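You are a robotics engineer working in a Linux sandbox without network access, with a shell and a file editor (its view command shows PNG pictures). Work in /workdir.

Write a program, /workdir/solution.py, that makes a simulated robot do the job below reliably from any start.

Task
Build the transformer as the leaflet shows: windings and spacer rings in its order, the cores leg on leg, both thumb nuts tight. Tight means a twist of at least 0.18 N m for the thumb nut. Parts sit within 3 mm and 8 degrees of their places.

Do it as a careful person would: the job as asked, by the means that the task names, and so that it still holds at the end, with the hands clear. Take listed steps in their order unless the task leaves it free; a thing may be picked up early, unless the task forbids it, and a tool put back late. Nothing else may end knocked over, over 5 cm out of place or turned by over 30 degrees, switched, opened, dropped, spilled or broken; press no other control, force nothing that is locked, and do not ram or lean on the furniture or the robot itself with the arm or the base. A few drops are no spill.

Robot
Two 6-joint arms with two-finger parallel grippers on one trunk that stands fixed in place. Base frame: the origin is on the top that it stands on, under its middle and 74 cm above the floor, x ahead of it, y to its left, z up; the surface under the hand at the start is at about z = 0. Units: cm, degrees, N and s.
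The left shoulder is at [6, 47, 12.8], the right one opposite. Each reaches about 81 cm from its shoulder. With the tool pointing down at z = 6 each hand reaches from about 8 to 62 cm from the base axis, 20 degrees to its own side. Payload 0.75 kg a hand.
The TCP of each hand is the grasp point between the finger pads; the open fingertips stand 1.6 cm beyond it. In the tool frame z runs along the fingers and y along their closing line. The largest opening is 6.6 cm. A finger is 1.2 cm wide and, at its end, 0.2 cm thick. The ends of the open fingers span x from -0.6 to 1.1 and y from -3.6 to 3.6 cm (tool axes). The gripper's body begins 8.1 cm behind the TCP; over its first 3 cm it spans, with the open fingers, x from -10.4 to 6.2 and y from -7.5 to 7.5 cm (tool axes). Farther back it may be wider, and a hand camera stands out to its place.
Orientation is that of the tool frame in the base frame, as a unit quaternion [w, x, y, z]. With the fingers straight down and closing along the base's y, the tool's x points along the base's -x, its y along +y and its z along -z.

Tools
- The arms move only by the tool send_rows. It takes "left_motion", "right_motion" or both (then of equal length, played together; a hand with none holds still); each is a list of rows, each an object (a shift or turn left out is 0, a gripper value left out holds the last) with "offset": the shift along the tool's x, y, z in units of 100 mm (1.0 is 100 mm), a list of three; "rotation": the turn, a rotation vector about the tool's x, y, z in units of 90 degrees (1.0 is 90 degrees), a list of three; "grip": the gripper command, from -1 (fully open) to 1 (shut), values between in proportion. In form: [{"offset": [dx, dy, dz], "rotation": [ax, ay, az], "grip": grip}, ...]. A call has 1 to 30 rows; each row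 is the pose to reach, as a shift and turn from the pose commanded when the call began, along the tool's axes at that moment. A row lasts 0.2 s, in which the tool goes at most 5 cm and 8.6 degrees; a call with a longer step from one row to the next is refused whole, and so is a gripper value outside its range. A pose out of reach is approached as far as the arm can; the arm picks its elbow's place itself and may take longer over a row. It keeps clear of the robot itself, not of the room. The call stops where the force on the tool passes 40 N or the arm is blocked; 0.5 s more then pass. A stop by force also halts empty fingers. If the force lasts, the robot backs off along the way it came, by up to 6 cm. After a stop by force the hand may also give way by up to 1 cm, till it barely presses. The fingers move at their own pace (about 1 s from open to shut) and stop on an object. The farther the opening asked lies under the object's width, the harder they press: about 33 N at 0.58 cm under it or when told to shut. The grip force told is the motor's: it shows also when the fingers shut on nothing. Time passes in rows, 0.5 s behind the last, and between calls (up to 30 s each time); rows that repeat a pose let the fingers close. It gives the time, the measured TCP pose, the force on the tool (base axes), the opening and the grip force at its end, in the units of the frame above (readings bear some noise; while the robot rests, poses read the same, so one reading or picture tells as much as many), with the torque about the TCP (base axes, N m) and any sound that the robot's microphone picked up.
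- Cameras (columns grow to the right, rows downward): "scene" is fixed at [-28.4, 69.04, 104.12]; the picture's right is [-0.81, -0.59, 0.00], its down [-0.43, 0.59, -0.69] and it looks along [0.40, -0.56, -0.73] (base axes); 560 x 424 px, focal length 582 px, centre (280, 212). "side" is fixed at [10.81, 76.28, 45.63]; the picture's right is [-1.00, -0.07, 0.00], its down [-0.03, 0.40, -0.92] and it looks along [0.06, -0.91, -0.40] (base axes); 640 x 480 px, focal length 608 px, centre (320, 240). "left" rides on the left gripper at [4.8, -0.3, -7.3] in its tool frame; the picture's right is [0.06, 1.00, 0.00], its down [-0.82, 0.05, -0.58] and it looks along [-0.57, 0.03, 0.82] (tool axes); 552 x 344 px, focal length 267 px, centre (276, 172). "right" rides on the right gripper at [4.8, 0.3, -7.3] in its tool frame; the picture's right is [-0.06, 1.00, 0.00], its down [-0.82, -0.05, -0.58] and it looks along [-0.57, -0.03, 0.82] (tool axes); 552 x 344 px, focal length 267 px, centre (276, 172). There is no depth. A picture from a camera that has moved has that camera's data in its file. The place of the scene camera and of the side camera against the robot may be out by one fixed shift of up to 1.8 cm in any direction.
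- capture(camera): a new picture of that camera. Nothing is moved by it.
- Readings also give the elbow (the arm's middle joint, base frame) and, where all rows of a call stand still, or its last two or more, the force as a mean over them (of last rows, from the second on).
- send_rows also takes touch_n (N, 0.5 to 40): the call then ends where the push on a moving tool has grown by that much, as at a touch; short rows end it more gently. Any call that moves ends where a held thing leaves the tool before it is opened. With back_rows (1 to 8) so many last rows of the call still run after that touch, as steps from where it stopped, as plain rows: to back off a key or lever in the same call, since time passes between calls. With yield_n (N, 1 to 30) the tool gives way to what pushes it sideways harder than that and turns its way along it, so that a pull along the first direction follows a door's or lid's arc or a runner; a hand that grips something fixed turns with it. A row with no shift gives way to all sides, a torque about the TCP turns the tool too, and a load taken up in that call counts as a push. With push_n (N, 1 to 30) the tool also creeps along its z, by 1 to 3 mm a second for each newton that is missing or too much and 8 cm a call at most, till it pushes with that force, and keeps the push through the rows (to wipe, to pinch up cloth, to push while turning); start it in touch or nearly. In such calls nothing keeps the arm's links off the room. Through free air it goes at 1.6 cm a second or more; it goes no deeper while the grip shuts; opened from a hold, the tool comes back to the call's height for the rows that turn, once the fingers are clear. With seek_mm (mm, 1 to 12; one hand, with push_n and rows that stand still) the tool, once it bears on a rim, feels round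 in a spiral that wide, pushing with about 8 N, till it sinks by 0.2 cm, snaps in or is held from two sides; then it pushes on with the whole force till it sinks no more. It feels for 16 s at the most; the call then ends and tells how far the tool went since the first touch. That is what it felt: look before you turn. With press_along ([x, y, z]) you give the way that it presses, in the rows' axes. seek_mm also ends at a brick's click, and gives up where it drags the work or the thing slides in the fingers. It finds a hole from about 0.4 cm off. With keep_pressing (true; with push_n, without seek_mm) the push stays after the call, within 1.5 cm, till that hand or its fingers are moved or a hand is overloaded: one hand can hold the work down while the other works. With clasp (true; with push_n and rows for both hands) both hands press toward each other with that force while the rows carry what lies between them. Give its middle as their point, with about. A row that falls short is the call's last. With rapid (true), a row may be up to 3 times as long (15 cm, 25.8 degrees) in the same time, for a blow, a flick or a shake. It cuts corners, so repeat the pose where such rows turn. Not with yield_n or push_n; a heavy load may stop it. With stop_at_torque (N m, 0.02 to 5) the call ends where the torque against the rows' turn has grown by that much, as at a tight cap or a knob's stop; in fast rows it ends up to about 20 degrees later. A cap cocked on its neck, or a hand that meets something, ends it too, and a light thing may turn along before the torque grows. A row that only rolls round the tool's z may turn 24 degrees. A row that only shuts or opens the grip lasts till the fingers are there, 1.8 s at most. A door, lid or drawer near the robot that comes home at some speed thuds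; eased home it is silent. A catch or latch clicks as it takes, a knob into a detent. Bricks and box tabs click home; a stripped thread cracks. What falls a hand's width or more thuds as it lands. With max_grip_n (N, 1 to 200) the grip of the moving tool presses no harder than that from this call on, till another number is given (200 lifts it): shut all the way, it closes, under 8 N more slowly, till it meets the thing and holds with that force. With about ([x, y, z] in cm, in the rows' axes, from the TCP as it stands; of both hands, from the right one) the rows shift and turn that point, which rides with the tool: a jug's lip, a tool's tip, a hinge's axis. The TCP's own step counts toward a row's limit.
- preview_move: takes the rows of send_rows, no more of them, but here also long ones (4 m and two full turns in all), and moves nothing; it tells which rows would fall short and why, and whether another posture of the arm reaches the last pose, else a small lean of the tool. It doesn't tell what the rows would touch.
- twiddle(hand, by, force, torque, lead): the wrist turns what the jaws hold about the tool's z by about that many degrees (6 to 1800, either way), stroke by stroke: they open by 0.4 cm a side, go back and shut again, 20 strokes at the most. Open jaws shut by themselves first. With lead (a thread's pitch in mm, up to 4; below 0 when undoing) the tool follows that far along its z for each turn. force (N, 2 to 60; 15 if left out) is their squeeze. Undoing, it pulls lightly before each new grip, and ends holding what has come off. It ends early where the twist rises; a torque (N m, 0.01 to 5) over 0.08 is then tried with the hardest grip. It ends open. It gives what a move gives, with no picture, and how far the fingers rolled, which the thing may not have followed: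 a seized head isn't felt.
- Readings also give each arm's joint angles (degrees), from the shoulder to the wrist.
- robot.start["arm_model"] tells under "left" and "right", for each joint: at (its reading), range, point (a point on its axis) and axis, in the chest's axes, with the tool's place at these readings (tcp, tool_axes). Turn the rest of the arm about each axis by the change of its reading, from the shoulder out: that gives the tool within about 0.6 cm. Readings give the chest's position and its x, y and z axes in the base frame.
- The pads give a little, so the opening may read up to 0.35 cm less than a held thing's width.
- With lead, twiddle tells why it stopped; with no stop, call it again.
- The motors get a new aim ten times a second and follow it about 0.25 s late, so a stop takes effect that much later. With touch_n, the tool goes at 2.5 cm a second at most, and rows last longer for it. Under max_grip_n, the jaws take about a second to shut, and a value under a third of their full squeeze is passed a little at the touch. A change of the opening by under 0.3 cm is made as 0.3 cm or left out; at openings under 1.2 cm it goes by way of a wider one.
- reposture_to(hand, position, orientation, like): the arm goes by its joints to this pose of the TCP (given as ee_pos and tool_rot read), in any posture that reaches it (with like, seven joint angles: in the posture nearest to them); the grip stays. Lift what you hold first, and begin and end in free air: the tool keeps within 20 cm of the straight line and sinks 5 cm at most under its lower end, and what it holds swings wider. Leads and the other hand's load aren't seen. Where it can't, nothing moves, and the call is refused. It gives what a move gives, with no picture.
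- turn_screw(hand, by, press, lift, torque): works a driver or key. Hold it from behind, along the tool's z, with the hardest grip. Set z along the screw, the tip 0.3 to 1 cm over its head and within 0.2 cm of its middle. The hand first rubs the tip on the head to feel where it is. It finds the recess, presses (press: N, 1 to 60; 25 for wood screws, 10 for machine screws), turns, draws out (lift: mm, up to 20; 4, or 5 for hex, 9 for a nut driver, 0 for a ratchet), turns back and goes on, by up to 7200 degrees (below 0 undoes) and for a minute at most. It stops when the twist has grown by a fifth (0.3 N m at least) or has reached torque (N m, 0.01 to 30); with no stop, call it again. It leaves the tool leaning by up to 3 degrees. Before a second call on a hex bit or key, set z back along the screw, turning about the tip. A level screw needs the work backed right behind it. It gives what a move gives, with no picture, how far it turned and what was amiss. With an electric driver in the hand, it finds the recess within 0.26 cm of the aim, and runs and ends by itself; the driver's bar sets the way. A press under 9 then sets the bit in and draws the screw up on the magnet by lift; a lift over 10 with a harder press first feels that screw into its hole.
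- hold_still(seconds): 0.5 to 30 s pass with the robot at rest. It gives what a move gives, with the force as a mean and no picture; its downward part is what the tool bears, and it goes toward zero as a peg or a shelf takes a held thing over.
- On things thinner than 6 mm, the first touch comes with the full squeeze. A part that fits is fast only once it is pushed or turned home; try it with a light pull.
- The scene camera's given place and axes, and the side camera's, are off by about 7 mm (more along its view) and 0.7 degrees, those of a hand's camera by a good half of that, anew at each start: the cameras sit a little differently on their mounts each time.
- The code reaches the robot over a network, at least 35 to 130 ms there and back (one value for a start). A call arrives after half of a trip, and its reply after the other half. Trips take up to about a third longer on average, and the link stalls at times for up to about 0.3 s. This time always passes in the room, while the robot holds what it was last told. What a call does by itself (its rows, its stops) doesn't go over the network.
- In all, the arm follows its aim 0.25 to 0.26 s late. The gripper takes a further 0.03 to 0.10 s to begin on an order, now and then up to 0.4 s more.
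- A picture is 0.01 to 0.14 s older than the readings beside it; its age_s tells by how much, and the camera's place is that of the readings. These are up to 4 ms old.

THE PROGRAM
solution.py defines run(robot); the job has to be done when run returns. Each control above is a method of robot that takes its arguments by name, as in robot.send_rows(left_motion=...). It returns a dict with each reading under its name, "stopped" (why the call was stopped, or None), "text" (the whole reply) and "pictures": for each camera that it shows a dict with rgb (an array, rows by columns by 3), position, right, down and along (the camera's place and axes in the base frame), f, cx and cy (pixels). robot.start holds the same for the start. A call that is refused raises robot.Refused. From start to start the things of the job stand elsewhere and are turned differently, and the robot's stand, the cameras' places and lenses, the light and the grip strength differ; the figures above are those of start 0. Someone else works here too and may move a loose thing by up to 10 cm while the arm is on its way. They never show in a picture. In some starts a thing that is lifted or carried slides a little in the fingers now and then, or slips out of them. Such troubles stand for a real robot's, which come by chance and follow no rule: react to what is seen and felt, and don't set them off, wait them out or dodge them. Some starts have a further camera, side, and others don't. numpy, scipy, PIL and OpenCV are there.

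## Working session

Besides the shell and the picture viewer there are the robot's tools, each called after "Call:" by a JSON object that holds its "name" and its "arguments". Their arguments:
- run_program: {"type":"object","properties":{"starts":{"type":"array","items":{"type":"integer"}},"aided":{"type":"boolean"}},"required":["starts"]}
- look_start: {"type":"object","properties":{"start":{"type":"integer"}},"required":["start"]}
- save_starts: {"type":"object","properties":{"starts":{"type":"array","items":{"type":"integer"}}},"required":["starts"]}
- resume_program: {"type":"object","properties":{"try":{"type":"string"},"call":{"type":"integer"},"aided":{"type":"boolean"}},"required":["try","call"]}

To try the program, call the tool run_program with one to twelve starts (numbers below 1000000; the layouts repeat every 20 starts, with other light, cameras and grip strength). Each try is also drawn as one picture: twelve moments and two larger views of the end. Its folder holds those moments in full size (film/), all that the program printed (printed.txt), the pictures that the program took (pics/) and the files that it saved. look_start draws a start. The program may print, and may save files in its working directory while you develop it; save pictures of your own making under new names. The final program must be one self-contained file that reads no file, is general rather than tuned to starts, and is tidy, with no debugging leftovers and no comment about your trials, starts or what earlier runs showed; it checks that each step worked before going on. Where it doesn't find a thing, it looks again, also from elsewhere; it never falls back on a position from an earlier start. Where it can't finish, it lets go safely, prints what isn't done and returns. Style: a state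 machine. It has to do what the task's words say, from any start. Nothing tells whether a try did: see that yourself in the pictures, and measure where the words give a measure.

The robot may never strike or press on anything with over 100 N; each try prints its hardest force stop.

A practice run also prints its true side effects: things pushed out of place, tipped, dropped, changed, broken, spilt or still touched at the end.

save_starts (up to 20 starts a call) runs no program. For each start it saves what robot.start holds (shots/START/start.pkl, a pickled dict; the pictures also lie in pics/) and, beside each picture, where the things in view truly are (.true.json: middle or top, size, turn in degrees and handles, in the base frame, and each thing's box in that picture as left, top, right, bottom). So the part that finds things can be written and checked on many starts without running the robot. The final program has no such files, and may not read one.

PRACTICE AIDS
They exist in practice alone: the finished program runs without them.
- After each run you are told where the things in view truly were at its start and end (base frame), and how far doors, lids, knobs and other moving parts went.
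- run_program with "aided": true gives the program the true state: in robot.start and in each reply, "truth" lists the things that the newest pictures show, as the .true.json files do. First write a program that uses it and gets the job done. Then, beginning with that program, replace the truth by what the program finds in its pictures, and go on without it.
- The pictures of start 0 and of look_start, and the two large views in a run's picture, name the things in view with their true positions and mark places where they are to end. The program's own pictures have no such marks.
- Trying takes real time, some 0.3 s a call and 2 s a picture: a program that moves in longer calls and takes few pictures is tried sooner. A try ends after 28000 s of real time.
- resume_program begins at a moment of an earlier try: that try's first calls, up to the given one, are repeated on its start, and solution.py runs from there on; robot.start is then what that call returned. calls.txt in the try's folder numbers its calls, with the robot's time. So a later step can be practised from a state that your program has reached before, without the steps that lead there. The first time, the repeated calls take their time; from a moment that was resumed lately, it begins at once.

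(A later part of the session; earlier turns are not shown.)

```bash
cd /workdir && cat src/c_shapes.py src/d_eye.py
```

```text
# ---------------------------------------------------------------- shapes of the things (cm)

class Shape:
    """A body of prisms and tubes, with sample points on its edges. Its origin is at its foot."""

    def __init__(self, name, size, colour=None, bore=None, step=0.22, reversible=False):
        self.name, self.colour, self.bore, self.step = name, colour, bore, step
        self.length, self.width, self.height = size[0] / 2, size[1] / 2, size[2]
        self.is_round, self.reversible = bore is not None, reversible
        self.middle, self.over = UP * self.height / 2, pose(DOWN, UP * self.height)
        self.prisms, self.tubes = [], []
        self.points, self.tangents = np.zeros((0, 3)), np.zeros((0, 3))

    def outside(self, x, y):
        """How far points lie outside the footprint."""
        if self.is_round:
            return np.hypot(x, y) - self.width
        return np.maximum(np.abs(x) - self.length, np.abs(y) - self.width)

    def lowest(self, T):
        return apply(T, self.points)[:, 2].min()

    def add_edge(self, points, tangents):
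        self.points = np.vstack([self.points, points])
        self.tangents = np.vstack([self.tangents, tangents])

    def line(self, a, b):
        a, b = np.array(a, float), np.array(b, float)
        length = np.linalg.norm(b - a)
        n = max(2, round(length / self.step))
        self.add_edge(a + np.outer((np.arange(n) + 0.5) / n, b - a), np.tile((b - a) / length, (n, 1)))

    def outline(self, corners):
        for k, corner in enumerate(corners):
            self.line(corners[k - 1], corner)

    def cage(self, first, second):
        self.outline(first)
        self.outline(second)
        for a, b in zip(first, second):
            self.line(a, b)

    def prism(self, corners, z0, z1, material=1, edges=True):
        corners = np.array(corners, float)
        sides = np.roll(corners, -1, 0) - corners
        normals = np.c_[sides[:, 1], -sides[:, 0]] / np.linalg.norm(sides, axis=1)[:, None]
        walls = np.c_[normals, np.zeros(len(normals)), (normals * corners).sum(1)]
        self.prisms.append((np.r_[walls, [[0, 0, 1, z1], [0, 0, -1, -z0]]], material))
        if edges:
            self.cage([(*c, z0) for c in corners], [(*c, z1) for c in corners])

    def box(self, xs, ys, zs, material=1, edges=False):
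        (x0, x1), (y0, y1) = sorted(xs), sorted(ys)
        self.prism([(x0, y0), (x1, y0), (x1, y1), (x0, y1)], *sorted(zs), material, edges)

    def tube(self, x, inner, outer, z0, z1, material=1, rims=(0, 1)):
        self.tubes.append((x, inner, outer, z0, z1, material))
        for z, r in itertools.product([(z0, z1)[k] for k in rims], (inner, outer)):
            if r:
                a = np.linspace(0, 2 * math.pi, max(16, round(2 * math.pi * r / self.step)), endpoint=False)
                self.add_edge(np.c_[x + r * np.cos(a), r * np.sin(a), np.full(len(a), z)],
                              np.c_[-np.sin(a), np.cos(a), 0 * a])

    def edges(self, eye):
        """Edge points and their tangents, with the flanks of the tubes as seen from eye."""
        points, tangents = [self.points], [self.tangents]
        for x, _, r, z0, z1, _ in self.tubes:
            n, to_eye = max(1, round((z1 - z0) / self.step)), eye[:2] - (x, 0)
            for side in (-1, 1):
                a = math.atan2(to_eye[1], to_eye[0]) + side * math.acos(min(1.0, r / (flat(to_eye) + 1e-9)))
                heights = z0 + (np.arange(n) + 0.5) / n * (z1 - z0)
                points.append(np.c_[np.full(n, x + r * math.cos(a)), np.full(n, r * math.sin(a)), heights])
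                tangents.append(np.tile(UP, (n, 1)))
        return np.vstack(points), np.vstack(tangents)

    def cast(self, T, rays):
        """Depth and material that camera rays meet, the shape standing at T in the camera's frame."""
        eye, rays = inv(T)[:3, 3], rays @ T[:3, :3]
        depth, met = np.full(len(rays), np.inf), np.zeros(len(rays), int)

        def note(enter, leave, material):
            nearer = (enter < leave) & (enter < depth)
            depth[nearer], met[nearer] = enter[nearer], material

        with np.errstate(divide='ignore', invalid='ignore'):
            for planes, material in self.prisms:
                slope = planes[:, :3] @ rays.T + 1e-12
                t = (planes[:, 3] - planes[:, :3] @ eye)[:, None] / slope
                note(np.where(slope < 0, t, 0).max(0), np.where(slope > 0, t, np.inf).min(0), material)
            for x, inner, outer, z0, z1, material in self.tubes:
                origin, level = eye[:2] - (x, 0), rays[:, 0] ** 2 + rays[:, 1] ** 2 + 1e-12
                middle = -(rays[:, :2] @ origin) / level
                square = middle ** 2 - origin @ origin / level
                ends = (np.array([[z0], [z1]]) - eye[2]) / rays[:, 2]
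                half, bore = np.sqrt(square + outer ** 2 / level), np.sqrt(square + inner ** 2 / level)
                enter = np.maximum(np.maximum(ends.min(0), middle - half), 0)
                enter = np.where(np.abs(enter - middle) < bore, middle + bore, enter)
                note(enter, np.minimum(ends.max(0), middle + half), material)
        return depth, met


class Assembly:
    """Shapes that stand together, fitted to a picture as one body."""

    step = 0.25

    def __init__(self, members):
        self.members = members

    def edges(self, eye):
        found = [(at, *shape.edges(apply(inv(at), eye))) for shape, at in self.members]
        return (np.vstack([apply(at, points) for at, points, _ in found]),
                np.vstack([tangents @ at[:3, :3].T for at, _, tangents in found]))

    def cast(self, T, rays):
        depth, met = np.full(len(rays), np.inf), np.zeros(len(rays), int)
        for k, (shape, at) in enumerate(self.members):
            reach, material = shape.cast(T @ at, rays)
            nearer = reach < depth
            depth[nearer], met[nearer] = reach[nearer], material[nearer] + 4 * k
        return depth, met


PLATE_TOP, POCKET_TOP, STUD_X, PILLAR_TOP, STUD_TOP, REST_TOP = 0.8, 1.3, 5.0, 7.08, 8.78, 1.4
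YOKE, FLANGE = 0.8, 0.17


def rectangle(x, y, z):
    return [(-x, -y, z), (x, -y, z), (x, y, z), (-x, y, z)]


def base_shape():
    shape = Shape('base', (14.34, 8.33, STUD_TOP), step=0.3)
    shape.box((-7.17, 7.17), (-4.165, 4.165), (PLATE_TOP - 0.01, PLATE_TOP))
    shape.outline(rectangle(7.17, 4.165, PLATE_TOP))
    for x, y in ((3.075, 1.18), (3.425, 1.52)):
        shape.cage(rectangle(x, y, PLATE_TOP), rectangle(x, y, POCKET_TOP))
    for s in (-1, 1):
        shape.box((s * 3.075, s * 3.425), (-1.52, 1.52), (PLATE_TOP, POCKET_TOP), 2)
        shape.box((-3.425, 3.425), (s * 1.18, s * 1.52), (PLATE_TOP, POCKET_TOP), 2)
        hexagon = [(s * STUD_X + 0.577 * math.cos(k * 60 * DEG), 0.577 * math.sin(k * 60 * DEG)) for k in range(6)]
        shape.prism(hexagon, PLATE_TOP, PILLAR_TOP, 3)
        shape.tube(s * STUD_X, 0, 0.29, PILLAR_TOP, STUD_TOP - 0.1, 3, ())
        shape.tube(s * STUD_X, 0, 0.2, STUD_TOP - 0.1, STUD_TOP, 3, (1,))
    return shape


def core_shape(name, legs_up):
    shape = Shape(name, (6, 2.194, 3.08), 'dark')
    foot, yoke, leg, top = [z if legs_up else 3.08 - z for z in (0, YOKE, 2.96, 3.08)]
    shape.box((-3, 3), (-1.097, 1.097), (foot, yoke))
    for s in (-1, 1):
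        shape.box((s * 2.275, s * 3), (-1.097, 1.097), (yoke, top))
    shape.tube(0, 0, 1.078, *sorted((yoke, leg)))
    side = [(-3, foot), (3, foot), (3, top), (2.275, top), (2.275, yoke), (-2.275, yoke), (-2.275, top), (-3, top)]
    shape.cage([(x, -1.097, z) for x, z in side], [(x, 1.097, z) for x, z in side])
    return shape


def former_shape():
    shape = Shape('coil former', (4.2, 4.2, 4.4), 'brown', 0)
    shape.tube(0, 1.125, 1.36, FLANGE, 4.4)
    shape.tube(0, 1.125, 2.1, 0, FLANGE)
    return shape


def ring_shape(name, colour, height):
    shape = Shape(name, (4.2, 4.2, height), colour, 1.41, reversible=True)
    shape.tube(0, 1.41, 2.1, 0, height - min(0.08, 0.1 * height))
    return shape


def nut_shape():
    shape = Shape('thumb nut', (2.5, 2.5, 1.3), 'brass', 0.32, step=0.16)
    shape.tube(0, 0.318, 1.212, 1.2, 1.3, rims=(1,))
    shape.tube(0, 0, 1.268, 0.45, 1.2)
    shape.tube(0, 0.34, 0.72, 0, 0.45, rims=(0,))
    return shape


def bar_shape():
    shape = Shape('clamp bar', (11.5, 1.96, 0.9), 'steel', reversible=True)
    shape.box((-4.27, 4.27), (-0.99, 0.99), (0, 0.9), edges=True)
    for s in (-1, 1):
        shape.tube(s * STUD_X, 0.4, 0.76, 0, 0.9)
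    return shape


BASE, FORMER, BAR, NUT = base_shape(), former_shape(), bar_shape(), nut_shape()
CORES = LOWER_CORE, UPPER_CORE = core_shape('lower core', True), core_shape('upper core', False)
COPPER = ring_shape('copper winding', 'copper', 1.4)
TAPED = ring_shape('taped winding', 'yellow', 1.1)
RED = ring_shape('red winding', 'red', 0.8)
SPACER = ring_shape('spacer ring', 'white', 0.4)
POCKET = Shape('pocket', (6.85, 3.04, POCKET_TOP - PLATE_TOP))
LEAFLET_ORDER = (LOWER_CORE, FORMER, COPPER, SPACER, TAPED, SPACER, RED, UPPER_CORE, BAR, NUT, NUT)


# ---------------------------------------------------------------- seeing with a hand camera

FINGER = np.array([[1.576, 1.781, -2.0], [0.847, 0.183, TIP_Z], [0.847, -0.015, TIP_Z],
                   [-0.134, -0.015, TIP_Z], [-1.459, 0.356, -2.0]])
Edges = collections.namedtuple('Edges', 'points pixels normals weights')
Fit = collections.namedtuple('Fit', 'pose information support amount')


def camera_pose(picture):
    u, _, vt = np.linalg.svd(np.c_[picture['right'], picture['down'], picture['along']])
    return pose(u @ vt, picture['position'])


def finger_outline(side, width):
    return (FINGER + [0, width / 2, 0]) * [1, side, 1]


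class View:
    """A picture from a hand camera, with the state of its arm."""

    def __init__(self, picture, arm):
        self.arm, self.q, self.width = arm, arm.q, arm.width
        self.rgb, self.f = picture['rgb'], picture['f']
        self.centre = np.array([picture['cx'], picture['cy']]) - 0.5
        self.image = cv2.GaussianBlur(self.rgb.astype(np.float32), (0, 0), 0.6)
        self.hidden = np.zeros(self.rgb.shape[:2], np.uint8)

    @property
    def camera(self):
        return self.arm.true_pose(self.q) @ self.arm.mount

    def among(self, scene):
        """Shapes with their poses in the base frame, as they stand in the camera's."""
        eye = inv(self.camera)
        return [(shape, eye @ place) for shape, place in scene]

    def hide_fingers(self):
        drop = 60 if self.width > 6.2 else 30
        for side in (-1, 1):
            outer, *tip, inner = self.project(apply(inv(self.arm.finger_mount), finger_outline(side, self.width)))
            outer = tip[0] + (outer - tip[0]) * drop / (outer[1] - tip[0][1])
            inner = tip[2] + (inner - tip[2]) * 300 / (inner[1] - tip[2][1])
            corners = [outer, *tip, inner, inner + (side * 900, 0), outer + (side * 900, 0)]
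            cv2.fillPoly(self.hidden, [np.rint(corners).astype(np.int32)], 1)
        self.hidden = cv2.dilate(self.hidden, np.ones((3, 3), np.uint8))
        return self

    def project(self, points):
        return points[..., :2] / np.maximum(points[..., 2:], 0.1) * self.f + self.centre

    def rays(self, pixels):
        return np.c_[(pixels - self.centre) / self.f, np.ones(len(pixels))]

    def on_level(self, pixels, z):
        camera = self.camera
        rays = self.rays(np.atleast_2d(pixels)) @ camera[:3, :3].T
        return camera[:3, 3] + rays * ((z - camera[2, 3]) / np.minimum(rays[:, 2:], -0.05))

    def shows(self, pixels):
        rows, columns = self.hidden.shape
        u, v = np.rint(pixels[..., 0]).astype(int), np.rint(pixels[..., 1]).astype(int)
        inside = (u >= 1) & (u < columns - 1) & (v >= 1) & (v < rows - 1)
        return inside & (self.hidden[v * inside, u * inside] == 0)

    def normals(self, T, points, tangents):
        """Pixels of edge points, the edges' normals there and their foreshortening."""
        seen = apply(T, points)
        pixels = self.project(seen)
        along = self.project(seen + 0.01 * tangents @ T[:3, :3].T) - pixels
        length = np.linalg.norm(along, axis=1) + 1e-9
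        return pixels, np.c_[along[:, 1], -along[:, 0]] / length[:, None], length * seen[:, 2] / self.f * 100

    def edges(self, shape, T, others=(), gap=2.5):
        """The edge points of a shape at T (camera frame) that nothing hides, and how much each counts."""
        points, tangents = shape.edges(inv(T)[:3, 3])
        pixels, normals, length = self.normals(T, points, tangents)
        depth = apply(T, points)[:, 2]
        keep = (depth > 1) & (length > 0.25) & self.shows(pixels + gap * normals) & self.shows(pixels - gap * normals)
        points, pixels, normals, length, depth = [a[keep] for a in (points, pixels, normals, length, depth)]
        across = np.array([-gap, -0.15, 0, 0.15, gap])
        rays = self.rays((pixels + across[:, None, None] * normals).reshape(-1, 2))
        reach, met = [a.reshape(5, -1) for a in shape.cast(T, rays)]
        keep = (reach[2] > depth - 0.03) & (met[0] == met[1]) & (met[3] == met[4]) & (met[1] + met[3] > 0)
        for other, at in others:
            keep &= (other.cast(at, rays)[0].reshape(5, -1)[::2] > depth - 0.25).all(0)
        outline = (met[1] != met[3])[keep]
        points, pixels, normals, length, depth = [a[keep] for a in (points, pixels, normals, length, depth)]
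        between = pixels[None] - pixels[:, None]
        along = np.abs(between[..., 0] * normals[:, None, 1] - between[..., 1] * normals[:, None, 0])
        beside = np.abs((between * normals[:, None]).sum(2))
        crowded = ((along < 0.6 * shape.step * self.f / depth) & (beside > 0.7) & (beside < 3)
                   & (np.abs(normals @ normals.T) > 0.8)).any(1)
        weights = np.where(outline, np.where(crowded, 0.7, 1.0), np.where(crowded, 0.05, 0.4)) * length
        return Edges(points, pixels, normals, weights)

    def steps(self, pixels, normals, reach):
        """Where the colour steps along each normal, and how strongly."""
        s = np.arange(-reach - 1, reach + 1.01, 0.5)
        aside = np.array([-1.2, 0, 1.2])[None, :, None, None] * np.c_[-normals[:, 1], normals[:, 0]][:, None, None]
        grid = pixels[:, None, None] + s[None, None, :, None] * normals[:, None, None] + aside
        profile = sample(self.image, grid.reshape(-1, len(s), 2)).reshape(len(pixels), 3, len(s), 3).mean(1)
        slope = np.linalg.norm(profile[:, 2:] - profile[:, :-2], axis=2)
        a, b, c = slope[:, :-2], slope[:, 1:-1], slope[:, 2:]
        peak = (b >= a) & (b > c)
        place = s[2:-2] + np.where(peak, 0.25 * (a - c) / np.minimum(a - 2 * b + c, -1e-6), 0)
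        return place, np.where(peak, b / np.sqrt(profile[:, 2:-2].mean(2) + 20), 0)

    def pull(self, T, start, spread, edges, reach):
        """Moves T so that the edge points lie on colour steps, held back towards start by spread."""
        points, pixels, normals, weights = edges
        place, strength = self.steps(pixels, normals, reach)
        merit = strength ** 2 / (strength ** 2 + 0.25) * (strength > 0.2)
        merit *= np.sqrt(strength / (strength.max(1, keepdims=True) + 1e-9))
        each = np.arange(len(points))
        for softness in reach * np.array([0.6, 0.4, 0.3, 0.25]):
            seen = apply(T, points)
            gaps = place - ((self.project(seen) - pixels) * normals).sum(1)[:, None]
            scores = merit / (1 + (gaps / softness) ** 2) ** 2
            best = scores.argmax(1)
            gap, weight = gaps[each, best], 4 * scores[each, best] * weights
            slope = np.c_[normals, -(normals * seen[:, :2]).sum(1) / seen[:, 2]] * (self.f / seen[:, 2:]) @ T[:3, :3]
            J = np.c_[slope, np.cross(points, slope)]
            information = J.T @ (J * weight[:, None])
            T = T @ twist(np.linalg.solve(information + spread, J.T @ (weight * gap) + spread @ untwist(inv(T) @ start)))
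        found = (np.abs(gap) < 1) & (weight > 0)
        return Fit(T, information, weights[found].sum() / weights.sum(), weights.sum())

    def fit(self, shape, T, spread, others=(), reaches=(6, 3.5, 2.5, 2)):
        """Fits a shape's edges to the picture, beginning at T (camera frame)."""
        fit = Fit(T, np.zeros((6, 6)), 0.0, 0.0)
        for reach in reaches:
            edges = self.edges(shape, fit.pose, others)
            if len(edges.points) < 8:
                return fit._replace(support=0.0, amount=0.0)
            fit = self.pull(fit.pose, T, spread, edges, reach)
        return fit

    def colours(self):
        """How much each pixel looks like each material, judged against the bench's own colour."""
        r, g, b = np.log(self.image / self.arm.bench_colour + 0.03).transpose(2, 0, 1)
        light, warm = np.maximum(r, np.maximum(g, b)), r - b
        hue, vivid = (r - g) / np.maximum(warm, 0.2), ramp(warm, 0.33, 0.58)
        tint = cv2.blur(warm, (3, 3))
        bench = ramp(np.abs(tint), 0.08, 0.045) * ramp(light, -0.75, -0.6) * ramp(light, 0.55, 0.4)
        return {
            'yellow': vivid * ramp(hue, 0.34, 0.26),
            'brass': vivid * ramp(hue, 0.41, 0.35),
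            'copper': vivid * ramp(hue, 0.33, 0.39) * ramp(hue, 0.72, 0.62),
            'red': vivid * ramp(hue, 0.65, 0.78) * ramp(light, -0.45, -0.2),
            'brown': ramp(r - g, 0.12, 0.24) * ramp(light, 0.1, -0.1) * ramp(hue, 0.4, 0.55),
            'dark': ramp(2.5 * np.clip(tint, 0, 0.1) - light, 0.25, 0.55) * ramp(r - g, 0.24, 0.14),
            'white': ramp(np.minimum(r, b), -0.1, 0.7) * (1 - vivid),
            'steel': ramp(light, -0.25, 0.1) * (1 - bench) * (1 - vivid),
            'plain': 1 - vivid,
            'light': light,
            'bench': bench}

    def covered(self, shape, T, others=()):
        """A mask of the pixels in which a shape at T would show."""
        mask = np.zeros_like(self.hidden)
        outline = self.project(apply(T, shape.points))
        low = np.clip(outline.min(0) - 2, 0, mask.shape[::-1]).astype(int)
        high = np.clip(outline.max(0) + 3, low, mask.shape[::-1]).astype(int)
        pixels = np.mgrid[low[0]:high[0], low[1]:high[1]].reshape(2, -1).T
        depths = [body.cast(at, self.rays(pixels))[0] for body, at in [(shape, T), *others]]
        mask[pixels[:, 1], pixels[:, 0]] = (depths[0] < np.inf) & (depths[0] == np.min(depths, axis=0))
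        return mask

    def mean(self, colour, mask):
        chosen = (mask > 0) & (self.hidden == 0)
        return float(self.colours[colour][chosen].sum() / (chosen.sum() + 3))

    def grain(self):
        """Direction of the colour steps at each pixel, as a doubled angle."""
        image = cv2.GaussianBlur(self.image, (0, 0), 1.1)
        dx, dy = cv2.Sobel(image, cv2.CV_32F, 1, 0) / 8, cv2.Sobel(image, cv2.CV_32F, 0, 1) / 8
        xx, xy, yy = (dx * dx).sum(2), (dx * dy).sum(2), (dy * dy).sum(2)
        return np.dstack([xx - yy, 2 * xy]) * ((1 - self.hidden) / (xx + yy + 0.3 * (image.mean(2) + 20)))[..., None]

    def match(self, shape, T, others=()):
        """How well the picture's grain follows a shape's edges, for the direction of edge that it follows least."""
        _, pixels, normals, weights = self.edges(shape, T, others)
        if len(pixels) < 8:
            return 0.0
        a, b = normals.T
        along = (sample(self.grain, pixels[None])[0] * np.c_[a * a - b * b, 2 * a * b]).sum(1)
        shares = weights * (np.c_[np.cos(np.arange(8) * math.pi / 8), np.sin(np.arange(8) * math.pi / 8)] @ normals.T) ** 4
        return float((shares @ along / (shares.sum(1) + 0.5)).min())

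    def slide(self, shape, starts, reach, others=()):
        """Slides a shape across the picture from each start to where its edges match; best matches first."""
        field, size, found = np.pad(self.grain, ((reach, reach), (reach, reach), (0, 0))), 2 * reach + 1, []
        for T in starts:
            edges, score = self.edges(shape, T, others), np.zeros((size, size))
            for (u, v), (a, b), weight in zip(np.rint(edges.pixels).astype(int), edges.normals, edges.weights):
                score += field[v:v + size, u:u + size] @ (weight * np.array([a * a - b * b, 2 * a * b], np.float32))
            if len(edges.points) >= 10:
                v, u = np.unravel_index(score.argmax(), score.shape)
                by = np.array([u - reach, v - reach, 0]) * apply(T, edges.points)[:, 2].mean() / self.f
                found.append((score.max() / (edges.weights.sum() + 10), shifted(T, by)))
        return [T for _, T in sorted(found, key=lambda item: -item[0])] or list(starts)


def sample(image, pixels):
    return cv2.remap(image, pixels.astype(np.float32), None, cv2.INTER_LINEAR, borderMode=cv2.BORDER_REPLICATE)


def ramp(values, zero, one):
    return np.clip((values - zero) / (one - zero), 0, 1)


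def grown(mask, by):
    disc = cv2.getStructuringElement(cv2.MORPH_ELLIPSE, (2 * abs(by) + 1,) * 2)
    return (cv2.dilate if by > 0 else cv2.erode)(mask.astype(np.uint8), disc)


def find_mount(views):
    """Finds where the camera really sits on the hand, from the outline of the open fingers."""
    view = copy.copy(views[0])
    view.image = np.median([v.image for v in views], axis=0)
    points, tangents = [], []
    for side in (-1, 1):
        corners = finger_outline(side, view.width)
        for a, b, shares in ((0, 1, np.linspace(0, 0.94, 20)), (2, 3, np.linspace(0.2, 0.8, 8)),
                             (3, 4, np.linspace(0.06, 1, 20))):
            points.append(corners[a] + np.outer(shares, corners[b] - corners[a]))
            tangents.append(np.tile((corners[a] - corners[b]) * side, (len(shares), 1)))
    points, tangents, T = np.vstack(points), np.vstack(tangents), inv(view.arm.finger_mount)
    normals = view.normals(T, points, tangents)[1]
    shifts = np.array(list(itertools.product(*[np.arange(-r, r + 0.01, 0.1) for r in (1, 1, 2)])))
    pixels = view.project(apply(T, points)[None] + shifts[:, None])
    light = np.log(cv2.GaussianBlur(view.image.mean(2), (0, 0), 1.5) + 10)
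    contrast = np.clip(sample(light, pixels + 2.5 * normals) - sample(light, pixels - 2.5 * normals), -0.6, 0.6)
    fit = start = Fit(shifted(T, shifts[contrast.mean(1).argmax()]), None, 0, 0)
    for reach in (5, 3, 2, 2):
        pixels, normals, _ = view.normals(fit.pose, points, tangents)
        edges = Edges(points, pixels, normals, view.shows(pixels + (0, 4)) * 1.0)
        fit = view.pull(fit.pose, start.pose, info(0.3, 0.3, 0.3, 0.25, 0.25, 0.25), edges, reach)
    if fit.support < 0.7:
        raise Trouble('the %s camera does not see its own fingers' % view.arm.side)
    return inv(fit.pose)
```

```bash
cd /workdir && cat src/h_plan.py
```

```text
# ---------------------------------------------------------------- planning grasps

LOOK_BACK = 6.0
# How wide a part is in the fingers, how far over its foot their tips take it and may come once it is
# seated, how high its foot is over the bench where it first meets its guide, and from how many degrees
# it falls back on its foot.
Hold = collections.namedtuple('Hold', 'width tip lowest entry topple')
HOLDS = {LOWER_CORE: Hold(2.16, 1.5, 0.5, POCKET_TOP, 20), FORMER: Hold(2.72, 2.6, FLANGE, 3.76, 25),
         COPPER: Hold(4.2, 0.35, 0, 6.0, 50), TAPED: Hold(4.2, 0.25, 0, 6.0, 50), RED: Hold(4.2, 0.0, 0, 6.0, 50),
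         SPACER: Hold(4.2, -0.3, 0, 6.0, 50), UPPER_CORE: Hold(2.19, 2.38, 2.1, 5.88, 12),
         BAR: Hold(1.96, 0.25, 0, STUD_TOP, 12), NUT: Hold(2.5, 0.4, 0, STUD_TOP, 12),
         POCKET: Hold(3.04, 0.08, 0, STUD_TOP, 0)}
GENTLE = (0, -10, 10, -20, 20, -30, 30)
STEEP = tuple(side * pitch for pitch in (38, 45, 52, 60, 75, 90, 105, 128, 135, 142) for side in (-1, 1)) + (180,)
# Turn takes the thing's frame to one in which it looks the same, and hold is the tool in that frame.
Grip = collections.namedtuple('Grip', 'cost arm turn hold width opening')
Plan = collections.namedtuple('Plan', 'cost grip landing direct')
NO_PLAN = Plan(math.inf, None, None, False)


def cheapest(options, default=NO_PLAN):
    return min([default, *options], key=lambda option: option.cost)


def seats():
    """Where the foot of each part of the leaflet belongs, in the base's frame."""
    heights = [PLATE_TOP, PLATE_TOP + YOKE, PLATE_TOP + YOKE + FLANGE]
    for shape in LEAFLET_ORDER[2:6]:
        heights.append(heights[-1] + shape.height)
    heights += [PLATE_TOP + LOWER_CORE.height, PILLAR_TOP]
    return ([pose(p=(0, 0, z)) for z in heights]
            + [pose(p=(x, 0, PILLAR_TOP + BAR.height)) for x in (-STUD_X, STUD_X)])


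@functools.lru_cache(None)
def grasp(shape, pitch, lengthwise=False):
    """The tool in the frame of a part, pitched by so many degrees; the fingers close along the part's y or x."""
    T = hand_pose((0, 0, 0), lengthwise * math.pi / 2, pitch * DEG)
    pad = (0.0 if shape is NUT and not pitch else TIP_X, 0, TIP_Z - 0.3)
    return shifted(T, (shape.middle if lengthwise else UP * (HOLDS[shape].tip + 0.3)) - T[:3, :3] @ pad)


def pitch_of(hold):
    return math.atan2(hold[2, 0], -hold[2, 2])


@functools.lru_cache(None)
def hand_points(opening):
    """Points on the gripper's skin in the tool's frame: the fingers, their rail, the camera, a bracket, the wrist."""
    points = []
    for back in (0, 0.7, 1.5, 2.5, 3.7, 5, 6.5):
        xs = np.linspace(-0.15 - 0.38 * back, 0.85 + 0.27 * back, 2 + int(back / 1.5))
        outs = np.linspace(0, 0.2 + 0.42 * back + 0.8 * (back > 6), 2 + int(back / 3))
        points += itertools.product(xs, np.r_[opening / 2 + outs, -opening / 2 - outs], [TIP_Z - back])
    points += itertools.product(np.linspace(-2.8, 2.9, 7), np.linspace(-7.6, 7.6, 16), [-6.8])
    points += itertools.product((-2.8, 0, 2.9), np.linspace(-7.6, 7.6, 7), [-9.8])
    points += itertools.product((3.8, 4.7, 5.6, 6.5), (-2, -1, 0, 1, 2), [-6.8, -9])
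    points += itertools.product(np.linspace(-10.7, -3.7, 8), np.linspace(-2.8, 2.8, 6), [-9.7])
    points += itertools.product((-10.7, -7), (-2.8, 0, 2.8), [-13.5])
    points += itertools.product((-5, 0, 5), (-5, 0, 5), [-16, -22])
    return np.array(points)


def tip_height(tool):
    """The height of the fingertips' lowest corner."""
    return apply(tool, [(-0.15, 0, TIP_Z), (0.85, 0, TIP_Z)])[:, 2].min()


def body_points(shape):
    box = np.array(list(itertools.product(np.linspace(-1, 1, 9) * shape.length, np.linspace(-1, 1, 5) * shape.width,
                                          (0, shape.height))))
    return box[shape.outside(box[:, 0], box[:, 1]) < 0.3]


def turns_of(thing):
    """The turns of a thing's frame that leave it looking the same, and the ribs of the rest clear of the fingers."""
    shape = thing.shape
    spins = (0, -12, 12, -24, 24, 180, 168, 192, 156, 204) if thing.on_rest else range(0, 360, 15 if shape.is_round else 180)
    overs = [np.eye(4)] + [shape.over] * (shape.reversible and lean(thing.place) > 45 * DEG)
    return [over @ pose(rot_z(spin * DEG)) for over in overs for spin in spins]


def strain(arm, poses):
    """0 where the arm takes all these poses with ease, more near its limits or where it failed, and infinite beyond."""
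    if not all(arm.reaches(T, elbow=18 * DEG) for T in poses):
        return math.inf
    failures = sum(np.linalg.norm(T[:3, 3] - poses[0][:3, 3]) < 7 and np.sum(T[:3, :3] * poses[0][:3, :3]) > 2.8
                   for T in arm.failures)
    return 2.0 * failures + (not all(arm.reaches(T, elbow=35 * DEG, margin=18 * DEG) for T in poses))


def backed(T, by):
    return T @ pose(p=(0, 0, -by))


def reach_cost(bench, arm, T, opening):
    """Cost of bringing the open fingers to a pose near the bench, and of looking at it from farther back."""
    cost = strain(arm, [T, backed(T, LOOK_BACK)])
    if cost < math.inf:
        points = apply(T, hand_points(opening))
        if points[hand_points(opening)[:, 2] < -6.5, 2].min() < 0.9 or points[:, 2].min() < -0.1:
            return math.inf
        cost += 2 * bench.risk(points) + bench.risk(apply(backed(T, LOOK_BACK), hand_points(6.6)))
        cost += 0.05 * abs(arm.joints_for(T)[5])
    return cost


def grips(bench, arms, thing, pitches):
    """The best way to take a thing for each hand and each pitch."""
    shape, found = thing.shape, []
    support = -math.inf if thing.on_rest else shape.lowest(thing.place)
    ways = [False] + [True] * (shape in CORES and tilt_of(thing.place) > 25 * DEG)
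    turns = [(turn, thing.place @ turn) for turn in turns_of(thing)]
    for pitch, lengthwise in itertools.product(pitches, ways):
        width, options = 2 * shape.length if lengthwise else HOLDS[shape].width, []
        for turn, place in turns:
            T = place @ grasp(shape, pitch, lengthwise)
            rise = max(0.0, support + 0.08 + 0.2 * math.sin(lean(T)) - tip_height(T))
            if tilt_of(T) < 130 * DEG or abs(T[2, 1]) > 0.45 or rise > 0.62:
                continue
            T = shifted(T, UP * rise)
            toll = 4 * abs(T[2, 1]) + rise + (lean(T) / (32 * DEG)) ** 2 + abs(wrap(yaw_of(turn), math.pi)) * thing.on_rest
            for arm in arms:
                for play, extra in ((2.2, 0), (1.0, 1.2)):
                    opening = min(6.6, round(width + play, 1))
                    options.append(Grip(toll + extra + reach_cost(bench, arm, T, opening), arm, turn, inv(place) @ T, width, opening))
                    if options[-1].cost < toll + 1.2:
                        break
        found += [cheapest([grip for grip in options if grip.arm is arm]) for arm in arms]
    return sorted([grip for grip in found if grip.cost < math.inf], key=lambda grip: grip.cost)


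def landing_cost(bench, arm, hold, landing, entry):
    """Cost of lowering a part from the height entry to the pose landing on the base."""
    cost = strain(arm, [landing @ hold, at_height(landing, entry + 1) @ hold])
    if cost < math.inf:
        points = apply(landing @ hold, hand_points(6.6))
        wrist = points[hand_points(6.6)[:, 2] < -6.5]
        cost += 2 * bench.risk(points[~bench.over_base[cells(points)]]) + 0.05 * abs(arm.joints_for(landing @ hold)[5])
        cost += 3 * (bench.over_studs[cells(wrist)] & (wrist[:, 2] < STUD_TOP + 0.5)).any()
    return cost


def direct_plan(bench, shape, options, seat):
    """The best of these grips for taking a part straight to its seat."""
    skews = range(-90, 90, 15) if shape is NUT else (0, -20, 20, -35, 35) if shape.is_round else (0,)
    landings = [(abs(skew) / 25 * (shape is not NUT), seat @ pose(rot_z((half + skew) * DEG)))
                for skew in skews for half in (0, 180)]
    best = NO_PLAN
    for grip in options:
        cost = grip.cost + (pitch_of(grip.hold) / (20 * DEG)) ** 2
        if cost < best.cost and grip.width == HOLDS[shape].width and tilt_of(grip.hold) > (177 if shape is NUT else 148) * DEG:
            best = cheapest([Plan(cost + toll + landing_cost(bench, grip.arm, grip.hold, T, HOLDS[shape].entry), grip, T, True)
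                             for toll, T in landings], best)
    return best


def quarters(shape, place):
    """How many quarter turns a part is from standing upright."""
    return round((lean(place) if shape.reversible else tilt_of(place)) / (90 * DEG))


def onward_cost(bench, arms, thing, seat):
    """What it costs to go on from where a thing lies: to its seat, or else by a quarter turn towards upright."""
    turns = quarters(thing.shape, thing.place)
    if not turns:
        return direct_plan(bench, thing.shape, grips(bench, arms, thing, (0,) if thing.shape is NUT else GENTLE), seat).cost
    pitches = [side * (90 * turns - pitch) for pitch in (45, 38) for side in (-1, 1)]
    return 8 * turns + cheapest(grips(bench, arms, thing, pitches)).cost


def lies(shape, grip):
    """How a part can be turned about the closing line when it is let go, how it then comes to rest, and the cost."""
    falls = [(fall, 0, fall / 15) for fall in (0, 6, 12, 20, 35, 50) if fall <= HOLDS[shape].topple]
    if shape.is_round or grip.width > HOLDS[shape].width:
        side = 100 if shape is FORMER else 90
        falls += [(side, side, 0), (side + 7, side, 0.5), (180, 180, 0)]
    return [(way * lie * DEG, way * rest * DEG, cost) for lie, rest, cost in falls for way in (1, -1)[:1 + (lie % 180 > 0)]]


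def relay_plan(bench, arms, thing, options, seat):
    """A way to put a thing down on bare bench, upright or nearer to it, from where it can be taken on."""
    shape, best = thing.shape, NO_PLAN
    room = cv2.distanceTransform((bench.heights == 0).astype(np.uint8), cv2.DIST_L2, 5) * CELL
    spots = GRID[::15, ::15][room[::15, ::15] > shape.length + 2.8]
    spots = sorted(spots, key=lambda p: flat(p - (22, 0)) + 0.3 * flat(p - seat[:2, 3]) + 0.2 * flat(p - thing.place[:2, 3]))
    moves = [(grip.cost + cost + (pitch / 32) ** 2, grip, lie, rest) for grip in options for lie, rest, cost in lies(shape, grip)
             for pitch in [wrap(lie + pitch_of(grip.hold)) / DEG] if -48 < pitch < 41]
    moves.sort(key=lambda move: move[0] + 8 * abs(move[3]) / (90 * DEG))

    def lying(spot, yaw, lie, grip):
        place = pose(rot_z(yaw) @ rot_y(lie) @ rot_z(yaw_of(grip.hold)).T)
        return shifted(place, np.r_[spot - apply(place, shape.middle)[:2], -shape.lowest(place)])

    for rank, spot in enumerate(spots[:60]):
        onward, toll = {}, 2 + 0.05 * rank
        for (cost, grip, lie, rest), yaw in itertools.product(moves[:8], np.arange(0, 360, 45) * DEG):
            if cost + toll + 8 * abs(rest) / (90 * DEG) < best.cost - 0.3:
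                landing, moved = lying(spot, yaw, lie, grip), Thing(shape, lying(spot, yaw, rest, grip))
                T = landing @ grip.hold
                cost += toll + reach_cost(bench, grip.arm, shifted(T, UP * max(0.0, 0.1 - tip_height(T))), grip.opening)
                if cost < best.cost:
                    key = tuple(moved.place[:3, 2 * shape.is_round:3].round(1).flat)
                    if key not in onward:
                        onward[key] = onward_cost(bench, arms, moved, seat)
                    best = cheapest([Plan(cost + onward[key], grip, landing, False)], best)
    return best


def best_plan(bench, arms, thing, seat):
    upright = tilt_of(thing.place) < 5 * DEG
    options = grips(bench, arms, thing, GENTLE if upright else GENTLE + STEEP)
    plan = direct_plan(bench, thing.shape, options, seat)
    if plan.cost < 3.5:
        return plan
    if upright:
        options += grips(bench, arms, thing, STEEP[:4])
    return cheapest([relay_plan(bench, arms, thing, options, seat)], plan)


def reach_studs(arms, base, elbow):
    tops = [hand_pose(apply(base, (x, 0, STUD_TOP + 3.2))) for x in (-STUD_X, STUD_X)]
    return all(any(arm.reaches(T, elbow=elbow * DEG) for arm in arms) for T in tops)


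def slide_plan(bench, arms, base, leeway):
    """A way to slide the base by its pocket, at most leeway far, till an upright hand reaches both studs."""
    options = []
    for length, angle in itertools.product(np.arange(leeway, 0.9, -0.8), np.arange(0, 360, 15) * DEG):
        moved = shifted(base, (length * math.cos(angle), length * math.sin(angle), 0))
        swept = (footprint(BASE, moved) < 0.4) & ~bench.over_base
        if reach_studs(arms, moved, 22) and bench.floor[swept].all():
            cramped = sum(not reach_studs(arms, moved, elbow) for elbow in (27, 32, 37))
            options.append((cramped + 0.3 * length + 0.1 * np.count_nonzero(bench.heights[swept]), moved))
    if not options:
        return NO_PLAN
    moved, width = min(options, key=lambda option: option[0])[1], HOLDS[POCKET].width
    return cheapest(Plan((pitch / 17) ** 2 + sum(landing_cost(bench, arm, hold, T @ turn, STUD_TOP) for T in (base, moved)),
                         Grip(0, arm, turn, hold, width, width + 2.2), moved, False)
                    for arm, pitch, half in itertools.product(arms, GENTLE[:5], (0, math.pi))
                    for turn, hold in [(pose(rot_z(half), UP * PLATE_TOP), grasp(POCKET, pitch))])


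# ---------------------------------------------------------------- planning ways

HIGH, LOW, HEADROOM = 10.8, 3.2, 1.3


def leaned(arm, T):
    """T, leaning as little as will bring it within reach."""
    outward = T[:3, 3] - arm.chain.shoulder
    axis = np.cross(outward, UP) / flat(outward)
    for angle in (0, 2, 4, 6, 9, 13, 20, 28, -8, -16):
        U = pose(rot(axis * angle * DEG) @ T[:3, :3], T[:3, 3])
        if arm.reaches(U, elbow=20 * DEG):
            return U
    return T


def cleared(bench, T, points, floor):
    """T at the least height at which these points of the tool are above floor and well over everything.

    What is too tall for that may be passed closely; whether it is, is told too.
    """
    points, far = apply(T, points), points[:, 2] < -3
    at = cells(points)
    tops = np.where(far, bench.loose[at], bench.near[at])
    tall = tops > points[:, 2] - points[:, 2].min() + HIGH
    return shifted(T, UP * (np.maximum(np.where(tall, bench.tight[at], tops) + HEADROOM, floor) - points[:, 2]).max()), tall.any()


def way(bench, arm, goal, points, floor):
    """Poses that lead up, across and down to goal, with these points of the tool clear of everything.

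    The way keeps as near to the height floor as it can, and goes round what is tall where that is short.
    """
    start, side, options = arm.tool, arm.chain.sign, []
    hubs = [hand_pose((x, side * y, 0), yaw) for x, y in ((24, 20), (28, 30), (22, 8)) for yaw in (yaw_of(start), yaw_of(goal))]
    hubs += [shifted(goal, rot_z(yaw_of(goal)) @ (0, aside, 0)) for aside in (-7.5, 7.5)]
    hubs += [shifted(end, (6, 0, 0)) for end in (start, goal) if flat(end[:3, 3]) < 16]
    for corners in [(start, goal)] + [(start, hub, goal) for hub in hubs]:
        legs = [[a] + arm.line(a, b, 1.8, 6 * DEG) for a, b in zip(corners, corners[1:])]
        path, close = zip(*[cleared(bench, T, points, floor) for leg in legs for T in leg])
        along = np.cumsum([0] + [apart(A, B) + 0.3 for A, B in zip(path, path[1:])])
        heights = np.array([T[2, 3] for T in path])
        if heights.max() > max(start[2, 3], goal[2, 3], floor + 14) + 3:
            continue
        slopes = [start[2, 3] - along, goal[2, 3] - (along[-1] - along)]
        slopes += [z - 1.5 * np.maximum(np.abs(along - at) - 2.2, 0) for at, z in zip(along, heights)]
        path = [leaned(arm, at_height(T, z)) for T, z in zip(path, np.max(slopes, axis=0))]
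        unfit = sum(not arm.chain.allows(arm.joints_for(T), elbow=15 * DEG, margin=3 * DEG) for T in path[2:])
        lows = np.array([apply(T, points)[:, 2].min() for T in path])
        options.append((np.diff(along) @ (2 + lows[1:] - floor) + 60 * sum(close) + 500 * unfit, unfit, path))
    if min(options, key=lambda option: option[0], default=(0, math.inf))[1] > 3:
        raise Trouble('no clear way for the %s hand' % arm.side)
    return min(options, key=lambda option: option[0])[2]


def facing(camera, target, yaw=0.0):
    """The tool pose that puts the camera at one place, with the other in the part of its picture that is free."""
    direction = np.subtract(target, camera) / np.linalg.norm(np.subtract(target, camera))
    axis = np.cross(-UP, direction)
    tilt = rot(axis / (np.linalg.norm(axis) + 1e-9) * math.acos(-direction[2]))
    R = tilt @ hand_pose((0, 0, 0), yaw, 13 * DEG)[:3, :3]
    return pose(R, camera - R @ (4.8, 0, -7.3))


def outlooks(bench, arm, target, manners, height):
    """Tool poses that show target: each turned, drawn back and aside, and aimed beyond it as its manner says."""
    outward = (target - arm.chain.shoulder) * (1, 1, 0) / flat(target - arm.chain.shoulder)
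    places = np.array(list(itertools.product(np.arange(-20, 44, 4), np.arange(-12, 13, 4), np.arange(height, 29, 3))))
    for turn, back, aside, beyond in manners:
        for at in sorted(places, key=lambda at: np.abs(at - (back, aside, height)) @ (1, 1.1, 1))[:150]:
            T = facing(target + at @ [-outward, np.cross(UP, outward), UP], target + outward * beyond,
                       math.atan2(outward[1], outward[0]) + turn * DEG)
            if strain(arm, [T]) == 0 and bench.risk(apply(shifted(T, -2 * UP), hand_points(6.6))) == 0:
                yield T
                break


def parking(arm):
    return hand_pose((34, 40 * arm.chain.sign, 26))
```

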